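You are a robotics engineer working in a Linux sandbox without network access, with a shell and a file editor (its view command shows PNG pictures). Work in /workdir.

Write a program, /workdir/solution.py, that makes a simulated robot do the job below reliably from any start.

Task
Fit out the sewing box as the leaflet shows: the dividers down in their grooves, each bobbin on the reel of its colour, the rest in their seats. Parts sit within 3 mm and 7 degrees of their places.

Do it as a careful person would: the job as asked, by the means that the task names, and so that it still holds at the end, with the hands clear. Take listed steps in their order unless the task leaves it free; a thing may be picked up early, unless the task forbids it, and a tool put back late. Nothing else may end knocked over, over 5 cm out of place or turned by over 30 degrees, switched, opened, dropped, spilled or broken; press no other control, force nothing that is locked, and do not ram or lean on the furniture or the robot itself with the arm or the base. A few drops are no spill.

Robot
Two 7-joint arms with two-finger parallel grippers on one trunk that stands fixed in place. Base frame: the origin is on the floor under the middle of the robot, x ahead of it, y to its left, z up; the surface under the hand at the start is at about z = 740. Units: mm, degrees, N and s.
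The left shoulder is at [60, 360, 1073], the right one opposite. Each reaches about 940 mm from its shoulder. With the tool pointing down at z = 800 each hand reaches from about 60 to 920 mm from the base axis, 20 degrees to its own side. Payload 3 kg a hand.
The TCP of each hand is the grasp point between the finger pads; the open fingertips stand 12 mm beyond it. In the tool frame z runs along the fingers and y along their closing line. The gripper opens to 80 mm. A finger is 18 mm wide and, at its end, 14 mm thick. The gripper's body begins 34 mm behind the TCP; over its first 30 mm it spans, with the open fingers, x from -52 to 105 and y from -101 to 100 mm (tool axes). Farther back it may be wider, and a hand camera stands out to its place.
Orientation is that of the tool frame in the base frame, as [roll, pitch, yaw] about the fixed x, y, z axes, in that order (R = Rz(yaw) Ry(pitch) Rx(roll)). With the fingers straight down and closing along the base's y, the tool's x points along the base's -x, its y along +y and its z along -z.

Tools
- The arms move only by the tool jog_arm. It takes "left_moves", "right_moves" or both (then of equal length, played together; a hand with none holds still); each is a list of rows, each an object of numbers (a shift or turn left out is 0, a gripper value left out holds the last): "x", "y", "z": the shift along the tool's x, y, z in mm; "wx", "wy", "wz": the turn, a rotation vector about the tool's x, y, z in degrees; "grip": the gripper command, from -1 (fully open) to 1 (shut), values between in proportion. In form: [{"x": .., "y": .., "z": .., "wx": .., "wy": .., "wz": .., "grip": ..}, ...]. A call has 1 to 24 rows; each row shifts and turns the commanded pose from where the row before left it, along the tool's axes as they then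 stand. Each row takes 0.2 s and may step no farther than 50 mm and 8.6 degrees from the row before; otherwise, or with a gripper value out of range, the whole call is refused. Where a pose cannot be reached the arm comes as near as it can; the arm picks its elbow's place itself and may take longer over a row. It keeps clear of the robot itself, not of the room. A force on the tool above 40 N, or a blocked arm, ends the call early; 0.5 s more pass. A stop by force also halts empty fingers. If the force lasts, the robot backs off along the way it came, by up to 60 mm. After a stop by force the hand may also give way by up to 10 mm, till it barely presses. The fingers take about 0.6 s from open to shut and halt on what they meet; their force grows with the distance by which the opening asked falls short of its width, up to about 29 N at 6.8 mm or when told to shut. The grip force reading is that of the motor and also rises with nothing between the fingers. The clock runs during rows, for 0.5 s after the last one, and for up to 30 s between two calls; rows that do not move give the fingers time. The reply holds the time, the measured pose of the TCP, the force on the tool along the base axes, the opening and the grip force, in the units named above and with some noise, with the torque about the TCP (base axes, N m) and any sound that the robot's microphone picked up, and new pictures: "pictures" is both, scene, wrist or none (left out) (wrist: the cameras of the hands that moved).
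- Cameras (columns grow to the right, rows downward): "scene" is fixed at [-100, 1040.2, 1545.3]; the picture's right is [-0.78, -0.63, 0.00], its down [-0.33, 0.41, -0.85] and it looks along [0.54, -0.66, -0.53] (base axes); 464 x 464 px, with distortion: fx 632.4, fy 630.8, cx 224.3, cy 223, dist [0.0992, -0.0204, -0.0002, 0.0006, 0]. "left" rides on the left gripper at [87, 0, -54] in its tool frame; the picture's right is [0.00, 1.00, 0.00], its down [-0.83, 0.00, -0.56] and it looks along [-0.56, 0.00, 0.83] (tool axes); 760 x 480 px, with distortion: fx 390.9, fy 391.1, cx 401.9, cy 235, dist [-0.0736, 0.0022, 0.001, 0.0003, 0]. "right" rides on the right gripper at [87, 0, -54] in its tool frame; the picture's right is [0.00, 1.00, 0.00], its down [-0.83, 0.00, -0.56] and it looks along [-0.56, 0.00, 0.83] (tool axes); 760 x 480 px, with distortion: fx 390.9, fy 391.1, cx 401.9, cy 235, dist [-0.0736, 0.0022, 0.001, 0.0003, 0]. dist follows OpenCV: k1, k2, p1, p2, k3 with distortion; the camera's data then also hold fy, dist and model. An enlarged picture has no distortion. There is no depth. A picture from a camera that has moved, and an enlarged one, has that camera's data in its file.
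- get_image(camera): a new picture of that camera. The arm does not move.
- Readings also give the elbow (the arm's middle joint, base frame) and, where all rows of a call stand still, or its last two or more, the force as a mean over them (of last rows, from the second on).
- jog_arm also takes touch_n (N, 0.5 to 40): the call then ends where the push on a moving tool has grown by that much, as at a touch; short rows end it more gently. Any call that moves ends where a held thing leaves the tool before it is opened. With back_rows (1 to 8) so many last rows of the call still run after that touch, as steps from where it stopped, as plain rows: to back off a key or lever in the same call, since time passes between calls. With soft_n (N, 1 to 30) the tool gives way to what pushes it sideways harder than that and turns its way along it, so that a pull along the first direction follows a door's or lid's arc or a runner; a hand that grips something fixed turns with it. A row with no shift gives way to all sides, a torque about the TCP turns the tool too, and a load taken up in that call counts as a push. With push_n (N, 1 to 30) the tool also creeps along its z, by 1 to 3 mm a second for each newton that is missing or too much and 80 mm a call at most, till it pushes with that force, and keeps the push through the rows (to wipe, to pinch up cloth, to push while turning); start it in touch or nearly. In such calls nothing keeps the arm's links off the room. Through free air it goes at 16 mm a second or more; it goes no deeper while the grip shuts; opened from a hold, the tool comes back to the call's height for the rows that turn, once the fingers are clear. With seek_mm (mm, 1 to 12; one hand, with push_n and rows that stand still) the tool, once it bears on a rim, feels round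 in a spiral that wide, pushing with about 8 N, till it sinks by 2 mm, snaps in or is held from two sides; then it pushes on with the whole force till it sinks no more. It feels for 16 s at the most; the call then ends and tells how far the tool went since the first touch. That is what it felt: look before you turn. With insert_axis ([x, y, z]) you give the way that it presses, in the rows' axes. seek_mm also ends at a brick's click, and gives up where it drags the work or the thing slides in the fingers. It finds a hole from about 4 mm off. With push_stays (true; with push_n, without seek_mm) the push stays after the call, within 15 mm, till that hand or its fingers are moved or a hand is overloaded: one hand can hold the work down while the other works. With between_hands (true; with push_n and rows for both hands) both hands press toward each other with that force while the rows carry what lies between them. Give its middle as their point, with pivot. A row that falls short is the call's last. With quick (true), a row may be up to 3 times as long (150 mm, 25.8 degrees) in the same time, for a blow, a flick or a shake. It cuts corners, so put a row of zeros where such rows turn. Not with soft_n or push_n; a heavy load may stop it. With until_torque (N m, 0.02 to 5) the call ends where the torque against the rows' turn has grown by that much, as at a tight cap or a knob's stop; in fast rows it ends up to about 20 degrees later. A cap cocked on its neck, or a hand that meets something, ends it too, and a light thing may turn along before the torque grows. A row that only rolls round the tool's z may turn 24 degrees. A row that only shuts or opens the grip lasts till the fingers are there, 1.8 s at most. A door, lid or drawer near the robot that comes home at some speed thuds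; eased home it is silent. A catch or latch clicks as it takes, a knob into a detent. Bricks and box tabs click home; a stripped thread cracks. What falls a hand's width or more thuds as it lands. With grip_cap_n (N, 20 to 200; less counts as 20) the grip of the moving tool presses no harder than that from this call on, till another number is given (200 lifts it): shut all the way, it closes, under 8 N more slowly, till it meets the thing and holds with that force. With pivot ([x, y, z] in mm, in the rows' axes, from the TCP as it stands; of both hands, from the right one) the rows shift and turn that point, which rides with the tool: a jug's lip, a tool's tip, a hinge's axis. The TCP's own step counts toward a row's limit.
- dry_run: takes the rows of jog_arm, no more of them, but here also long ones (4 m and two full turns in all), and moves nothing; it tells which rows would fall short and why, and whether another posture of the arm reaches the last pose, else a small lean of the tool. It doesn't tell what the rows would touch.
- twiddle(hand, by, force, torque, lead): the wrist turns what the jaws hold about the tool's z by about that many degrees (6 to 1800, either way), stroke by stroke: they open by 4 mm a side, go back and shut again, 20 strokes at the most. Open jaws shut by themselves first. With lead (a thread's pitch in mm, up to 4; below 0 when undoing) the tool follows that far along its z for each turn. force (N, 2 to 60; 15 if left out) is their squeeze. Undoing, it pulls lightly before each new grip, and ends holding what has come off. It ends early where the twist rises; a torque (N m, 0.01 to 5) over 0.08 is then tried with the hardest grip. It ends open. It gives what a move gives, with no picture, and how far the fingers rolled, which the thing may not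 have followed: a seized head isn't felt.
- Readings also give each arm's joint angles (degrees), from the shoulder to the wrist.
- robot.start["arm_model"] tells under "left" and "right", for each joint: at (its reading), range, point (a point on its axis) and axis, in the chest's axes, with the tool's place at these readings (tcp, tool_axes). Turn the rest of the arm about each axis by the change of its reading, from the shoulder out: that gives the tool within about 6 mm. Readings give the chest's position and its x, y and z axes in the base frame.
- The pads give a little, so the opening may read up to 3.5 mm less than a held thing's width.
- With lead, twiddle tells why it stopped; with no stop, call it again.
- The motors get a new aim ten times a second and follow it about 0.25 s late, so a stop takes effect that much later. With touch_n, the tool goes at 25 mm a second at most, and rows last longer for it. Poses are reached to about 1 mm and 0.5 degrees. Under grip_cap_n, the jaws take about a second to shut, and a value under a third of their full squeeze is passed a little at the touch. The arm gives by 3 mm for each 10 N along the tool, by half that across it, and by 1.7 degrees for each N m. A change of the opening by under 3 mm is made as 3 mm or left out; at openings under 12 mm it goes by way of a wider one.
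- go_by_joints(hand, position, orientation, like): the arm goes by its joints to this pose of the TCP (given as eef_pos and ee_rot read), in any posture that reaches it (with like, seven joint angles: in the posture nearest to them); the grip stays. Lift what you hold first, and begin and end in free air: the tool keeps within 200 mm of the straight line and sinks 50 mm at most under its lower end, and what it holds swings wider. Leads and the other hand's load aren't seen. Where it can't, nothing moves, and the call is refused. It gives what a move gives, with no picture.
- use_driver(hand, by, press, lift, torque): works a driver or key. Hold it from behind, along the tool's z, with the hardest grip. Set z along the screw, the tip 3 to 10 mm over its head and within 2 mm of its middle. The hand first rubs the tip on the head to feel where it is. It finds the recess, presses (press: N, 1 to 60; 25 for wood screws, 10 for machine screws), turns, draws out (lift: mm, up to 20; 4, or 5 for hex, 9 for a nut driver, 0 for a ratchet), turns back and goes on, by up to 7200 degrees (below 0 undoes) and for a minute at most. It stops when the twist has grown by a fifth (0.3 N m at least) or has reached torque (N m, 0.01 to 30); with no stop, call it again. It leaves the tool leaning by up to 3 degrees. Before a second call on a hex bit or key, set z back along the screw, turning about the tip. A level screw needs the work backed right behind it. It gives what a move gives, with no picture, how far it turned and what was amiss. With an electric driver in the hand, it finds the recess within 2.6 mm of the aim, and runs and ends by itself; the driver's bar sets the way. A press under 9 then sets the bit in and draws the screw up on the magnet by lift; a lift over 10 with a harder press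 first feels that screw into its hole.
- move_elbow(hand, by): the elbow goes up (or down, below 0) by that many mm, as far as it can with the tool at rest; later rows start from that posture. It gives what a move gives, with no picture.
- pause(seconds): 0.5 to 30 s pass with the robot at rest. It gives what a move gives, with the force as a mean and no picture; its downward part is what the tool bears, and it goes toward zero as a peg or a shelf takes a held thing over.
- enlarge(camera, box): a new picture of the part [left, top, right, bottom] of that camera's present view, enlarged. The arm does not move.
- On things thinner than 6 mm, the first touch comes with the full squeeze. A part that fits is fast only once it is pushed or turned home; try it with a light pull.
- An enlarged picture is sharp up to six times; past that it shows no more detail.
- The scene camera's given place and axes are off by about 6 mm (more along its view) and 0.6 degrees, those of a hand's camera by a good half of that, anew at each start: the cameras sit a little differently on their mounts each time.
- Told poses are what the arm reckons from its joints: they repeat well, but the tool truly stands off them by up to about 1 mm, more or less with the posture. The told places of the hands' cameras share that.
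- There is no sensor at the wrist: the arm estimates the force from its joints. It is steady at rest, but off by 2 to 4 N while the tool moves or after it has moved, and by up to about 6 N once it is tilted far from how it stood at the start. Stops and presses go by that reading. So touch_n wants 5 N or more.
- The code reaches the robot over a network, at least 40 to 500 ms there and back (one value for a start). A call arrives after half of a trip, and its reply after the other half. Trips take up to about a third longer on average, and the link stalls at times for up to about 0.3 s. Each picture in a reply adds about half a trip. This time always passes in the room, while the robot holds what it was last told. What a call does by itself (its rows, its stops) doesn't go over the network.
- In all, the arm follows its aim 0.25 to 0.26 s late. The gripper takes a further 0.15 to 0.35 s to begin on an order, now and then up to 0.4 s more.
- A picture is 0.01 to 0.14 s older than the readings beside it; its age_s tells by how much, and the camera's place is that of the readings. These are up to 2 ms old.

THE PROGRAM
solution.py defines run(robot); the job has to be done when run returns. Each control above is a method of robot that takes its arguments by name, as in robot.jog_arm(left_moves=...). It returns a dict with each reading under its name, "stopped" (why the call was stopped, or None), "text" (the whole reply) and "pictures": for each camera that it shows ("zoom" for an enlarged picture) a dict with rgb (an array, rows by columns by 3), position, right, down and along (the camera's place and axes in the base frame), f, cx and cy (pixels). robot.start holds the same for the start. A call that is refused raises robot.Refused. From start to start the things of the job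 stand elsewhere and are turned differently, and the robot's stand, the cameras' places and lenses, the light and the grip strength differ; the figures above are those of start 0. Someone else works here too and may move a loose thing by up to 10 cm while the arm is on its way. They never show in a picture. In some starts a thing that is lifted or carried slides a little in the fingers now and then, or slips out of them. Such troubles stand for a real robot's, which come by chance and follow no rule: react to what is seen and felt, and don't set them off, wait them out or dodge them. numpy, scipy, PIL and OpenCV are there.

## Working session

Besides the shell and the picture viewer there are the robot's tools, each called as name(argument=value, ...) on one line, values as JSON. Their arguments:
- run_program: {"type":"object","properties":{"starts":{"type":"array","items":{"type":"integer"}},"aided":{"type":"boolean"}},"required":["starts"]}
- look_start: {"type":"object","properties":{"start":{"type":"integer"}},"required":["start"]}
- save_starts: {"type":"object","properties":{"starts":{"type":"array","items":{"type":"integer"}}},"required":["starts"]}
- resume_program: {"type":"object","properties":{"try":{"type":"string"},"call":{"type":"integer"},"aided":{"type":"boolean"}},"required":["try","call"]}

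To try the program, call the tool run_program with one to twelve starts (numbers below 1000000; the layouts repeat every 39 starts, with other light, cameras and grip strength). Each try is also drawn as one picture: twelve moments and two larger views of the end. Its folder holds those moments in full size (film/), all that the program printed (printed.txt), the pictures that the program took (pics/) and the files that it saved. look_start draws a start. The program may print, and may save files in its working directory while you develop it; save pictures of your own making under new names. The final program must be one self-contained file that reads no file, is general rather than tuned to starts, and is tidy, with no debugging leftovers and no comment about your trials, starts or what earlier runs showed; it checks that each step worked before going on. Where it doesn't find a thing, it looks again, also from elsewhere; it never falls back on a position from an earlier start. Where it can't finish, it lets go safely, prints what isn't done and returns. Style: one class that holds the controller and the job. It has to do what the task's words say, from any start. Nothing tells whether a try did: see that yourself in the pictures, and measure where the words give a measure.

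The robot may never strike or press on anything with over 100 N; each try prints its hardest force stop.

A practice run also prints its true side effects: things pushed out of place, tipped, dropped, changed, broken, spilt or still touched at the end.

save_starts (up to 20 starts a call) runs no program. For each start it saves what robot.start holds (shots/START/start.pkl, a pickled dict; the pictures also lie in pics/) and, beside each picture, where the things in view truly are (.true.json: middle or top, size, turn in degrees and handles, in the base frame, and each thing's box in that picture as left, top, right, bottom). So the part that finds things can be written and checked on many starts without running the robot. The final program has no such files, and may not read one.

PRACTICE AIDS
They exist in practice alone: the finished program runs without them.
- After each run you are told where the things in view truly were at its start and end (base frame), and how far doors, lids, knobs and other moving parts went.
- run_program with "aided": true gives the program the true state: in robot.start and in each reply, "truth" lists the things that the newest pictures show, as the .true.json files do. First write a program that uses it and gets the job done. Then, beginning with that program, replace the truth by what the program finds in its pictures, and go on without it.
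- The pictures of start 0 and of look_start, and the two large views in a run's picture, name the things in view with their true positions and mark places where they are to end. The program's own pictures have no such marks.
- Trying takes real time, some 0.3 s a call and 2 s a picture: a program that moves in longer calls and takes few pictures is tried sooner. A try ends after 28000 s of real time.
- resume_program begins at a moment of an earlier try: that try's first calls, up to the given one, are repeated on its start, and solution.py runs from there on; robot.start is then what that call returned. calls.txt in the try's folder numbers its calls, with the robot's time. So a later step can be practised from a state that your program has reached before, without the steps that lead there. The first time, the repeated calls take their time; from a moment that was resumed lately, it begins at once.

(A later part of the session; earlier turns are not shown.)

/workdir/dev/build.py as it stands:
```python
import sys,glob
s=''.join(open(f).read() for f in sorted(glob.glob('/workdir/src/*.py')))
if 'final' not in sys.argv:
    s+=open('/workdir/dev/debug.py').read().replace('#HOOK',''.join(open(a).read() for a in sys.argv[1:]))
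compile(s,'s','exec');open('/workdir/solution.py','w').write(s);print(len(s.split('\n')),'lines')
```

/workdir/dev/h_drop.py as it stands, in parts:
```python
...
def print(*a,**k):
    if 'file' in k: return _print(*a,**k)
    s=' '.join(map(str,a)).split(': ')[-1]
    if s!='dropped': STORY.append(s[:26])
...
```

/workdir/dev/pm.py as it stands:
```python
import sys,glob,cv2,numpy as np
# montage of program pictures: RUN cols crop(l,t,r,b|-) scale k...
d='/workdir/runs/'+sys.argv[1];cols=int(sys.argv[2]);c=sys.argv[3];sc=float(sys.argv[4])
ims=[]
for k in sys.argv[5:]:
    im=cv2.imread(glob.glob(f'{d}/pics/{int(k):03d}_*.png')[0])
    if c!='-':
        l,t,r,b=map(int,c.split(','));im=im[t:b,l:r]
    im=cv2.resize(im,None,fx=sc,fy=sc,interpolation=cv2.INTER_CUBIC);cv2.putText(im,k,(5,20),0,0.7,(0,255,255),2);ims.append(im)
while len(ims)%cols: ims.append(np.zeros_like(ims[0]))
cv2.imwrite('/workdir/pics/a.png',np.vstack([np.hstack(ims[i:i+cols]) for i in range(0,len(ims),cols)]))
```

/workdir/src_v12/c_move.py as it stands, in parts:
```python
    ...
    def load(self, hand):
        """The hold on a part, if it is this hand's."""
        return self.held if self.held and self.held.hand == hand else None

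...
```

View /workdir/pics/a.png

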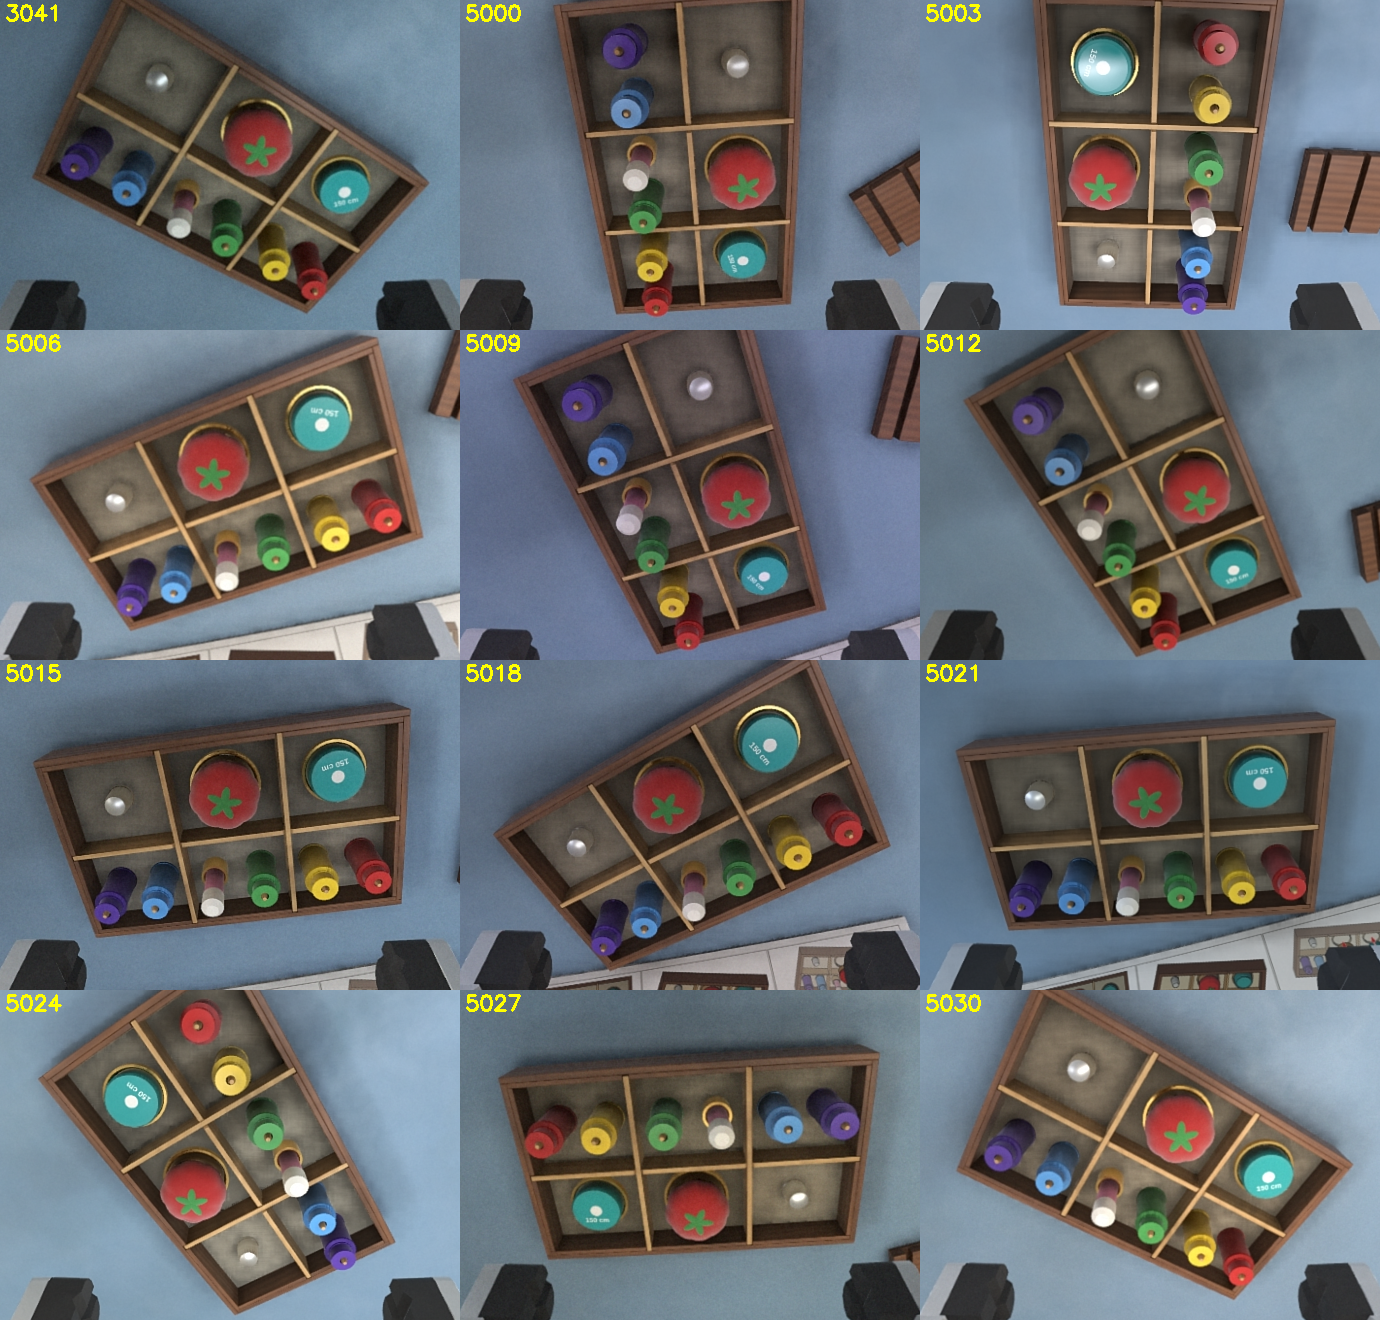

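View /workdir/runs/051_start3041/film.png

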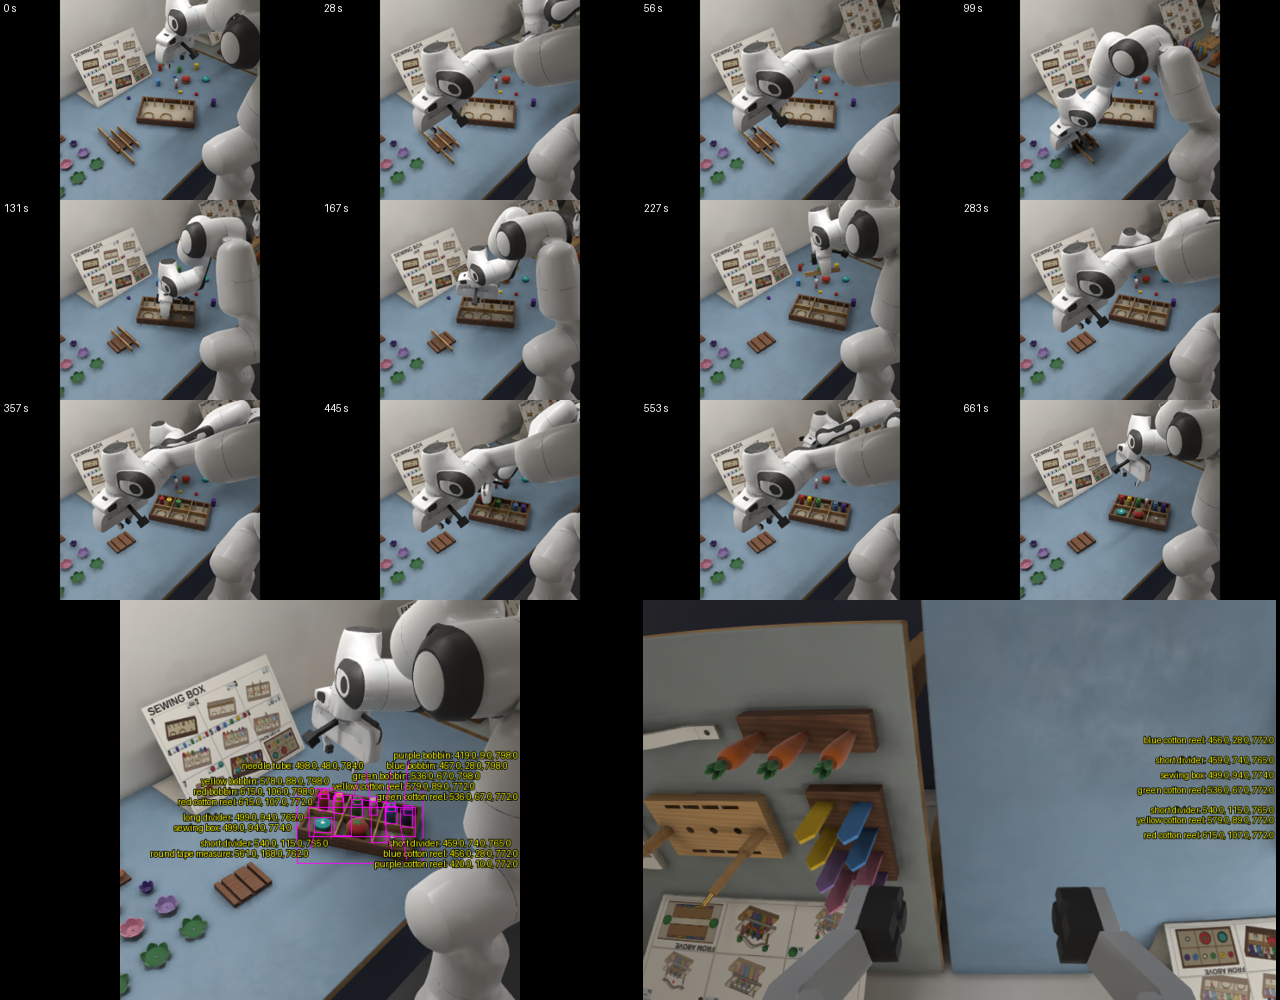

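```bash
cd /workdir; sed -n 44,76p runs/051_start3041/calls.txt | tr '\n' ';'; echo; python3 - <<'EOF'
import json,glob,os
for f in sorted(glob.glob('/workdir/runs/051_start3041/pics/*.json'))[20:40]:
    d=json.load(open(f)); print(os.path.basename(f), d.get('position'), d.get('time'))
EOF
K=$(ls runs/051_start3041/pics/*.png | xargs -n1 basename | cut -c1-3 | sed -n 23,34p); python3 dev/pm.py 051_start3041 4 - 0.45 $K
```

```text
44 159.9 s jog_arm;45 164.6 s jog_arm;46 167.4 s jog_arm;47 168.7 s jog_arm;48 174.3 s jog_arm;49 179.2 s jog_arm;50 182.9 s jog_arm;51 184.2 s jog_arm;52 185.4 s jog_arm;53 186.8 s jog_arm;54 190.7 s jog_arm;55 192.0 s jog_arm;56 196.3 s jog_arm;57 199.7 s jog_arm;58 203.2 s jog_arm;59 204.6 s jog_arm;60 205.7 s jog_arm;61 209.5 s jog_arm;62 212.2 s jog_arm;63 215.6 s jog_arm;64 217.2 s jog_arm;65 218.3 s jog_arm;66 219.7 s jog_arm;67 222.5 s jog_arm;68 227.2 s jog_arm;69 231.1 s jog_arm;70 235.1 s jog_arm;71 240.2 s jog_arm;72 245.8 s jog_arm;73 250.8 s jog_arm;74 254.3 s jog_arm;75 256.0 s jog_arm;76 257.2 s jog_arm;
042_left.json [477.3, 90.0, 901.5] None
054_left.json [476.9, 90.0, 889.7] None
055_left.json [438.9, 394.5, 941.9] None
061_left.json [521.6, 252.5, 900.2] None
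065_left.json [521.9, 252.4, 900.6] None
077_left.json [521.3, 251.6, 889.4] None
078_left.json [440.8, 433.3, 943.3] None
084_left.json [449.3, 199.5, 901.8] None
091_left.json [448.6, 199.1, 900.2] None
092_left.json [440.6, 29.8, 1075.9] None
094_left.json [408.2, 201.0, 1076.3] None
095_left.json [559.3, 291.3, 1076.0] None
106_left.json [414.9, 160.2, 888.1] None
110_right.json [914.3, -148.8, 916.3] None
117_right.json [551.6, 98.6, 938.0] None
122_right.json [551.0, 100.3, 927.9] None
123_right.json [611.6, -302.7, 892.4] None
128_right.json [512.7, 30.7, 913.6] None
133_right.json [514.5, 33.1, 904.2] None
134_right.json [672.1, -224.3, 890.7] None
```

View /workdir/pics/a.png

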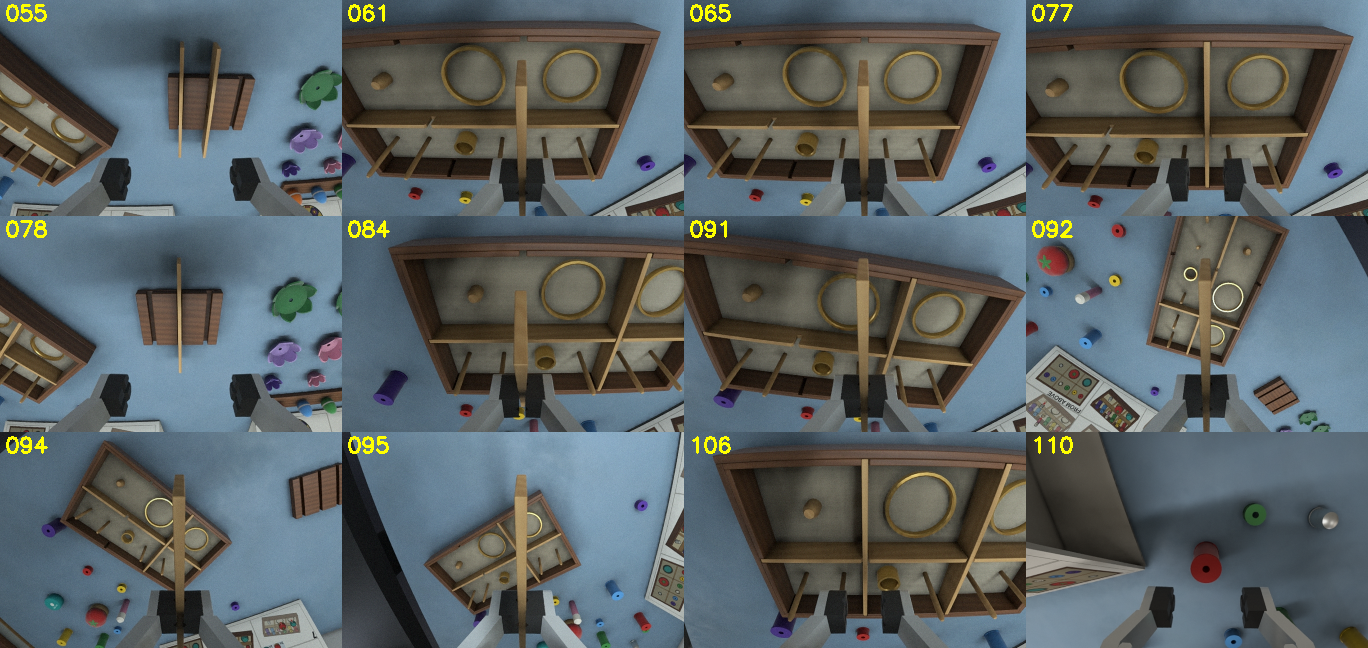

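```bash
cd /workdir; cat > solution.py <<'EOF'
def run(robot):
    s = robot.start
    print({k: s[k] for k in ("time", "left_eef_pos", "left_ee_rot", "left_force", "left_width", "stopped") if k in s})
    r = robot.get_image(camera="scene")
    robot.get_image(camera="left")
    for t in r.get("truth") or []:
        if "box" in t["name"] or "divider" in t["name"]:
            print(t["name"], t["centre"], t["yaw"], t["tilt"], t.get("foot_top_z"))
EOF
```

```text
(no output)
```

resume_program(try="051_start3041", call=62, aided=true)

```text
start 3041: the program ran to its end; ended at 213 s after 2 calls; force stops 0; side effects: sew cross is still touched; picture: runs/052_start3041/film.png
truly, at the start (base frame, mm): sewing box middle [548.0, 141.0, 774.0], turned -144.0 degrees; long divider middle [570.0, 460.0, 759.0], turned -4.0 degrees; short divider middle [567.0, 424.0, 759.0], turned -4.0 degrees; short divider middle [565.0, 388.0, 759.0], turned -4.0 degrees; red cotton reel middle [853.0, -134.0, 760.0], turned -151.0 degrees; red bobbin middle [537.0, -90.0, 746.0], turned 83.0 degrees; yellow cotton reel middle [695.0, -294.0, 760.0], turned 156.0 degrees; yellow bobbin middle [613.0, -44.0, 746.0], turned -168.0 degrees; green cotton reel middle [753.0, -200.0, 760.0], turned 115.0 degrees; green bobbin middle [884.0, -189.0, 746.0], turned -155.0 degrees; blue cotton reel middle [752.0, -10.0, 760.0], turned 34.0 degrees; blue bobbin middle [739.0, -141.0, 746.0], turned 49.0 degrees; purple cotton reel middle [418.0, -77.0, 760.0], turned -19.0 degrees; purple bobbin middle [785.0, 189.0, 746.0], turned -91.0 degrees; needle tube middle [658.0, -59.0, 772.0], turned 153.0 degrees; round tape measure middle [580.0, -235.0, 750.0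], turned 111.0 degrees
truly, at the end (base frame, mm): sewing box middle [501.0, 95.0, 774.0], turned -153.0 degrees; long divider middle [502.0, 96.0, 765.0], turned 27.0 degrees; short divider middle [436.0, 66.0, 808.0], turned -53.0 degrees; short divider middle [541.0, 116.0, 765.0], turned -63.0 degrees; red cotton reel middle [853.0, -134.0, 760.0], turned -151.0 degrees; red bobbin middle [537.0, -90.0, 746.0], turned 83.0 degrees; yellow cotton reel middle [695.0, -294.0, 760.0], turned 156.0 degrees; yellow bobbin middle [613.0, -44.0, 746.0], turned -168.0 degrees; green cotton reel middle [753.0, -200.0, 760.0], turned 115.0 degrees; green bobbin middle [884.0, -189.0, 746.0], turned -155.0 degrees; blue cotton reel middle [752.0, -10.0, 760.0], turned 34.0 degrees; blue bobbin middle [739.0, -141.0, 746.0], turned 49.0 degrees; purple cotton reel middle [418.0, -77.0, 760.0], turned -19.0 degrees; purple bobbin middle [785.0, 189.0, 746.0], turned -91.0 degrees; needle tube middle [658.0, -59.0, 772.0], turned 153.0 degrees; round tape measure middle [580.0, -235.0, 750.0], turned 111.0 degrees
{'time': 212.2, 'left_eef_pos': [426.2, 78.2, 832.8], 'left_ee_rot': [180.0, 0.0, 126.0], 'left_force': [1.2, 0.9, 1.5], 'left_width': 3.6, 'stopped': None}
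sewing box [501.0, 95.0, 774.0] -153.0 0 [740.0, 808.0]
long divider [502.0, 96.0, 765.0] 27.0 0 [752.0, 778.0]
short divider [436.0, 66.0, 808.0] -53.0 26 [761.0, 854.0]
short divider [541.0, 116.0, 765.0] -63.0 0 [752.0, 778.0]
```

resume_program(try="051_start3041", call=61, aided=true)

```text
start 3041: the program ran to its end; ended at 211 s after 2 calls; force stops 0; side effects: sew cross is still touched; picture: runs/053_start3041/film.png
truly, at the start (base frame, mm): sewing box middle [548.0, 141.0, 774.0], turned -144.0 degrees; long divider middle [570.0, 460.0, 759.0], turned -4.0 degrees; short divider middle [567.0, 424.0, 759.0], turned -4.0 degrees; short divider middle [565.0, 388.0, 759.0], turned -4.0 degrees; red cotton reel middle [853.0, -134.0, 760.0], turned -151.0 degrees; red bobbin middle [537.0, -90.0, 746.0], turned 83.0 degrees; yellow cotton reel middle [695.0, -294.0, 760.0], turned 156.0 degrees; yellow bobbin middle [613.0, -44.0, 746.0], turned -168.0 degrees; green cotton reel middle [753.0, -200.0, 760.0], turned 115.0 degrees; green bobbin middle [884.0, -189.0, 746.0], turned -155.0 degrees; blue cotton reel middle [752.0, -10.0, 760.0], turned 34.0 degrees; blue bobbin middle [739.0, -141.0, 746.0], turned 49.0 degrees; purple cotton reel middle [418.0, -77.0, 760.0], turned -19.0 degrees; purple bobbin middle [785.0, 189.0, 746.0], turned -91.0 degrees; needle tube middle [658.0, -59.0, 772.0], turned 153.0 degrees; round tape measure middle [580.0, -235.0, 750.0], turned 111.0 degrees
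truly, at the end (base frame, mm): sewing box middle [548.0, 141.0, 774.0], turned -144.0 degrees; long divider middle [548.0, 141.0, 765.0], turned 36.0 degrees; short divider middle [508.0, 117.0, 824.0], turned -54.0 degrees; short divider middle [584.0, 167.0, 765.0], turned -54.0 degrees; red cotton reel middle [853.0, -134.0, 760.0], turned -151.0 degrees; red bobbin middle [537.0, -90.0, 746.0], turned 83.0 degrees; yellow cotton reel middle [695.0, -294.0, 760.0], turned 156.0 degrees; yellow bobbin middle [613.0, -44.0, 746.0], turned -168.0 degrees; green cotton reel middle [753.0, -200.0, 760.0], turned 115.0 degrees; green bobbin middle [884.0, -189.0, 746.0], turned -155.0 degrees; blue cotton reel middle [752.0, -10.0, 760.0], turned 34.0 degrees; blue bobbin middle [739.0, -141.0, 746.0], turned 49.0 degrees; purple cotton reel middle [418.0, -77.0, 760.0], turned -19.0 degrees; purple bobbin middle [785.0, 189.0, 746.0], turned -91.0 degrees; needle tube middle [658.0, -59.0, 772.0], turned 153.0 degrees; round tape measure middle [580.0, -235.0, 750.0], turned 111.0 degrees
{'time': 209.5, 'left_eef_pos': [499.2, 129.7, 848.6], 'left_ee_rot': [-179.9, 0.3, 125.4], 'left_force': [-0.2, -1.7, 0.1], 'left_width': 3.2, 'stopped': None}
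sewing box [548.0, 141.0, 774.0] -144.0 0 [740.0, 808.0]
long divider [548.0, 141.0, 765.0] 36.0 0 [752.0, 778.0]
short divider [508.0, 117.0, 823.0] -54.0 26 [777.0, 870.0]
short divider [584.0, 167.0, 765.0] -54.0 0 [752.0, 778.0]
```

```bash
cd /workdir; python3 dev/build.py final; md5sum solution.py; ls runs/052_start3041/pics runs/053_start3041/pics; python3 - <<'EOF'
import cv2,glob,numpy as np
fs=['runs/051_start3041/pics/061_left.png','runs/051_start3041/pics/084_left.png',sorted(glob.glob('runs/052_start3041/pics/*left.png'))[-1]]
ims=[cv2.imread(f)[:,150:620] for f in fs]
cv2.imwrite('pics/a.png',np.hstack(ims))
EOF
```

```text
1757 lines
ffea790ce2f8df8af2e427cdc28df6a4  solution.py
runs/052_start3041/pics:
087_scene.json
087_scene.png
088_left.json
088_left.png

runs/053_start3041/pics:
085_left.json
085_left.png
086_scene.json
086_scene.png
087_left.json
087_left.png
```

View /workdir/pics/a.png

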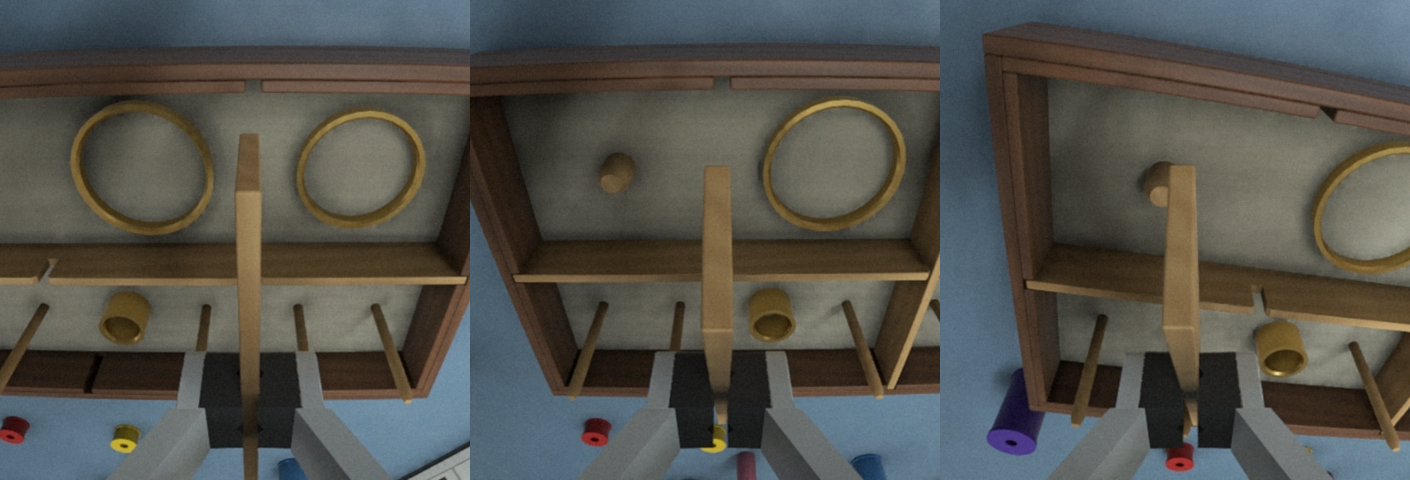

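```bash
cd /workdir
D=runs/051_start5024; awk '{print $1,$2,$4}' $D/calls.txt | grep -v jog_arm | tr '\n' ';'; echo; python3 - <<'EOF'
import json,glob,os
fs=sorted(glob.glob('/workdir/runs/051_start5024/pics/*.json'))
print(len(fs))
print('; '.join(os.path.basename(f)[:5]+' '+','.join(str(round(x)) for x in json.load(open(f))['position']) for f in fs[-135:]))
EOF
```

```text
380 1227.6 go_by_joints;
206
234_r 391,44,949; 235_r 640,-214,870; 240_r 415,32,891; 245_r 414,32,921; 246_r 492,-372,868; 251_r 496,30,892; 257_r 496,31,922; 258_r 348,-182,869; 262_l 365,-33,1076; 263_l 372,139,1076; 264_l 534,193,1077; 266_r 304,-39,1060; 268_r 295,-206,1060; 269_r 450,-272,1060; 270_r 294,-61,997; 271_r 301,-122,997; 272_r 362,-136,996; 273_r 282,-148,869; 278_r 538,28,892; 283_r 538,28,919; 284_r 388,-184,874; 289_r 506,-45,857; 293_r 507,-44,885; 294_r 438,-199,916; 300_r 455,28,890; 303_r 430,65,890; 306_r 487,8,890; 309_r 429,102,890; 314_r 353,122,1077; 315_r 378,-54,1077; 316_r 552,-90,1077; 318_r 429,104,890; 328_l 420,233,914; 331_l 366,-31,1076; 333_l 371,139,1075; 334_l 534,193,1076; 336_l 408,92,1058; 337_l 369,248,1058; 338_l 503,338,1058; 339_l 428,91,955; 340_l 388,246,955; 342_l 519,338,954; 354_l 368,-31,1076; 355_l 372,139,1076; 356_l 534,193,1077; 358_l 451,90,1058; 359_l 408,245,1058; 360_l 538,339,1058; 361_l 465,103,976; 363_l 438,217,976; 364_l 537,281,976; 375_l 367,-30,1076; 377_l 371,140,1076; 378_l 532,194,1075; 380_l 451,90,1058; 381_l 407,245,1058; 382_l 539,339,1058; 383_l 500,147,994; 384_l 488,202,993; 385_l 535,230,994; 397_l 368,-30,1077; 398_l 372,140,1076; 399_l 533,194,1076; 401_l 451,90,1057; 402_l 408,245,1058; 403_l 539,339,1058; 404_l 441,78,955; 406_l 403,234,955; 407_l 537,322,955; 418_l 367,-32,1075; 419_l 372,139,1076; 420_l 533,193,1076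; 423_l 451,90,1058; 424_l 408,245,1058; 425_l 538,339,1058; 426_l 464,102,976; 427_l 438,217,976; 428_l 536,281,976; 437_l 369,-32,1076; 438_l 372,139,1076; 439_l 533,194,1076; 441_l 439,75,1058; 442_l 402,230,1058; 443_l 537,319,1058; 445_l 499,143,993; 446_l 488,198,993; 447_l 536,227,993; 462_l 369,-32,1076; 463_l 372,138,1076; 464_l 533,193,1076; 466_l 429,91,1057; 467_l 388,246,1058; 468_l 520,339,1058; 469_l 443,80,955; 471_l 404,236,955; 472_l 537,326,955; 486_l 366,-32,1074; 488_l 372,139,1076; 489_l 534,194,1076; 491_l 455,107,1058; 492_l 406,260,1058; 493_l 534,358,1058; 494_l 482,133,977; 495_l 448,245,977; 496_l 541,315,976; 511_l 366,-32,1076; 512_l 371,139,1076; 513_l 533,193,1076; 515_l 472,89,1058; 516_l 427,243,1058; 517_l 556,338,1058; 519_l 524,164,993; 520_l 510,219,994; 521_l 556,251,993; 532_l 366,-32,1075; 533_l 372,139,1076; 534_l 534,193,1076; 536_l 451,89,1058; 537_l 408,245,1058; 538_l 539,339,1058; 539_l 452,89,954; 540_l 408,244,955; 541_l 540,337,954; 542_l 457,218,914; 547_l 439,130,889; 551_l 438,131,919; 554_r 580,-330,888; 559_r 430,-48,861; 563_r 429,-50,900; 564_r 523,-256,877; 569_r 342,-43,850; 574_r 343,-43,890; 576_l 373,-27,1057; 577_l 378,133,1058; 578_l 531,184,1058
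```

View /workdir/runs/051_start5024/film.png

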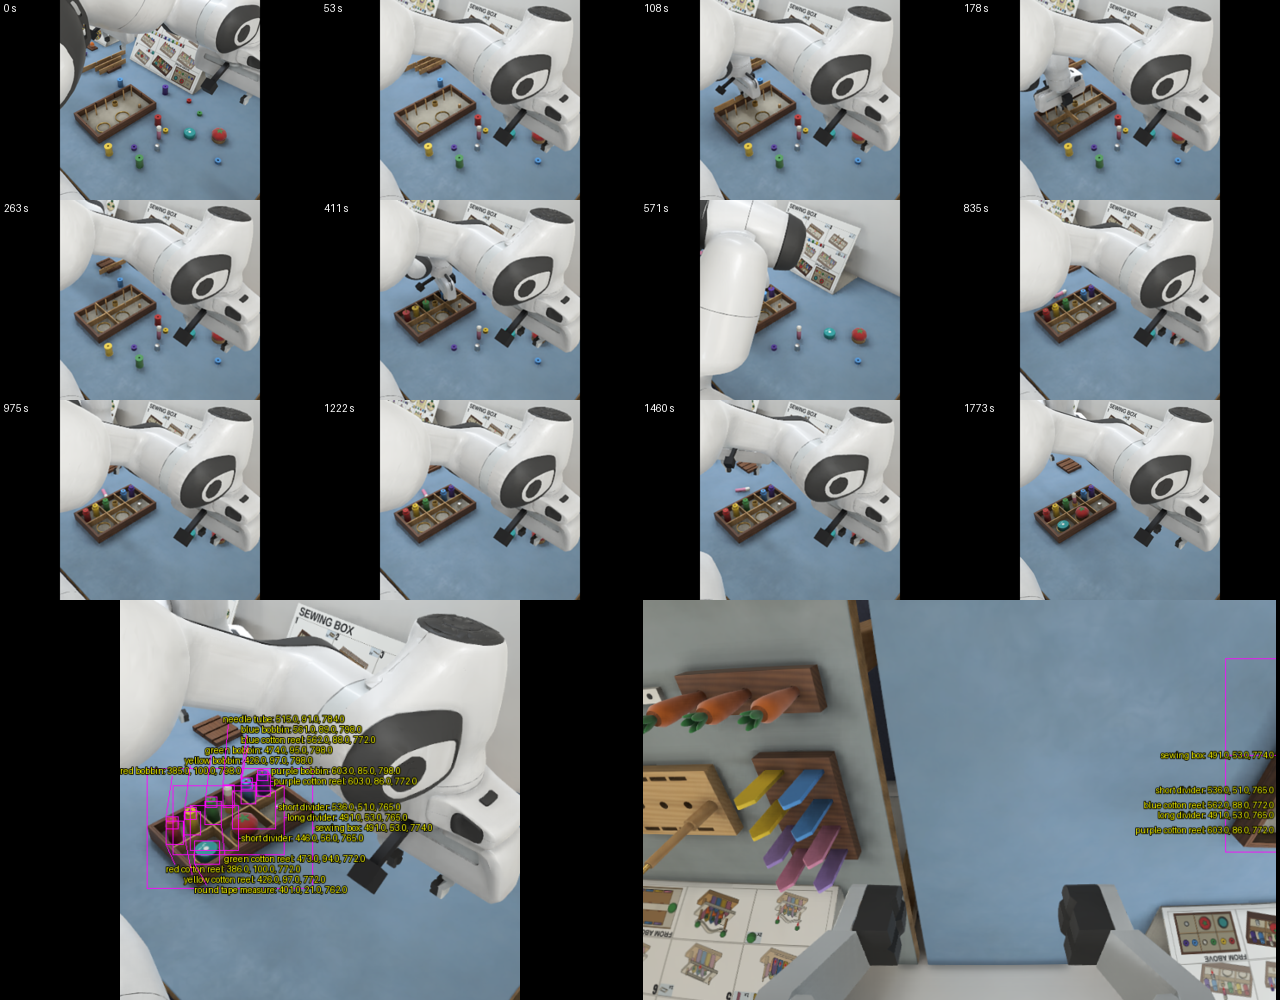

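```bash
cd /workdir; awk 'NR>1{printf "%s:%.0f(%.1f) ", $1,$2,$2-p} {p=$2}' runs/051_start5024/calls.txt | tr ' ' '\n' | sed -n 218,285p | tr '\n' ' '; echo; python3 dev/pm.py 051_start5024 4 100,0,680,480 0.55 294 300 303 306 309 318 328 340 363 406 471 540
```

```text
219:618(4.9) 220:622(3.7) 221:626(3.7) 222:632(6.3) 223:636(4.4) 224:640(3.6) 225:644(3.7) 226:649(5.5) 227:653(3.7) 228:657(3.7) 229:662(5.2) 230:663(1.1) 231:666(3.4) 232:668(1.2) 233:668(1.0) 234:672(3.7) 235:673(1.0) 236:677(3.4) 237:678(1.9) 238:680(1.3) 239:684(4.4) 240:685(1.1) 241:689(3.4) 242:690(1.2) 243:691(1.0) 244:694(3.4) 245:695(1.1) 246:699(3.7) 247:700(1.0) 248:701(1.2) 249:705(3.9) 250:706(1.2) 251:710(3.4) 252:711(1.2) 253:712(1.0) 254:716(3.5) 255:717(1.1) 256:718(1.4) 257:721(2.8) 258:722(1.1) 259:723(1.4) 260:727(3.4) 261:728(1.1) 262:729(1.4) 263:733(4.0) 264:734(1.1) 265:736(1.3) 266:738(2.5) 267:740(1.7) 268:743(3.1) 269:747(3.7) 270:750(3.7) 271:758(7.2) 272:758(1.0) 273:761(2.4) 274:764(2.9) 275:765(1.6) 276:771(5.2) 277:772(1.5) 278:774(1.8) 279:780(5.7) 280:780(0.8) 281:785(4.9) 282:787(1.4) 283:788(1.3) 284:792(4.3) 285:796(3.7) 286:800(3.6) 
```

View /workdir/pics/a.png

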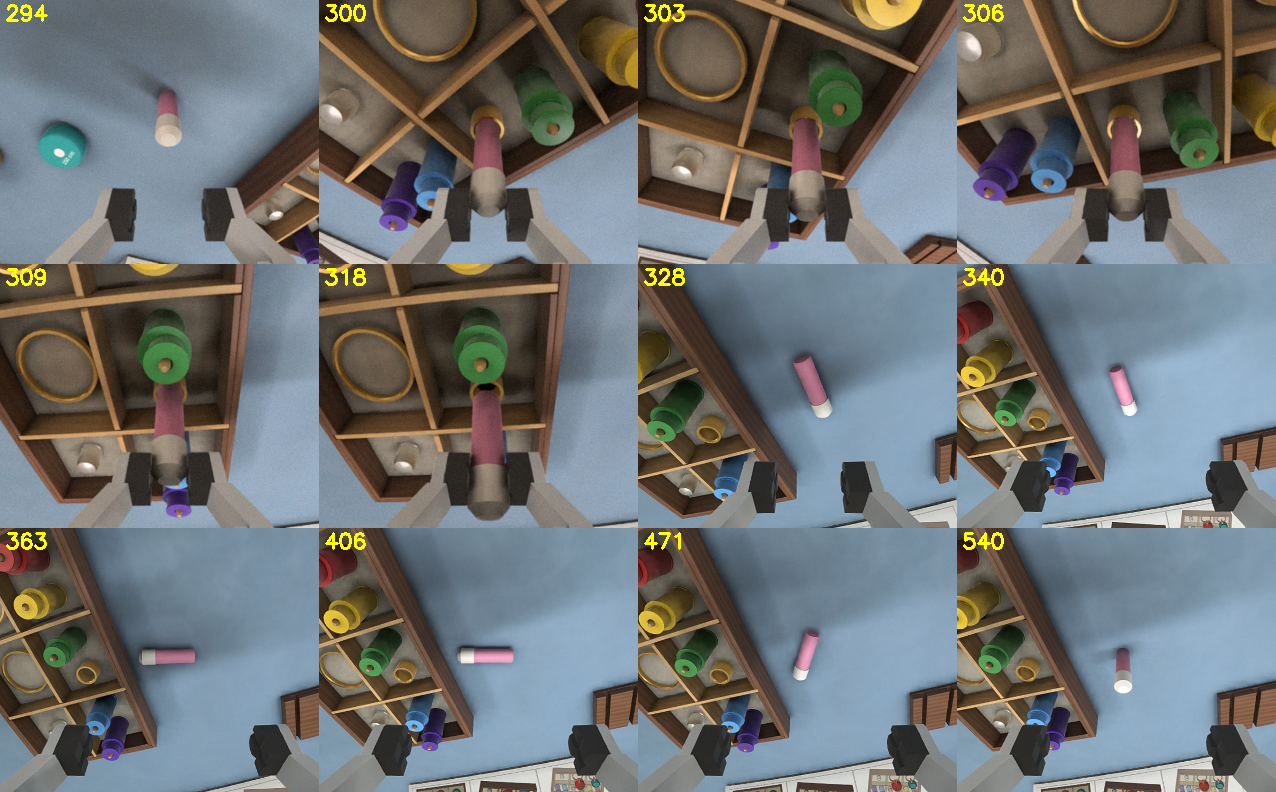

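```bash
cd /workdir && md5sum solution.py && wc -l solution.py src/*.py
```

```text
ffea790ce2f8df8af2e427cdc28df6a4  solution.py
  1756 solution.py
   199 src/a_head.py
   598 src/b_see.py
   448 src/c_move.py
   511 src/d_job.py
  3512 total
```

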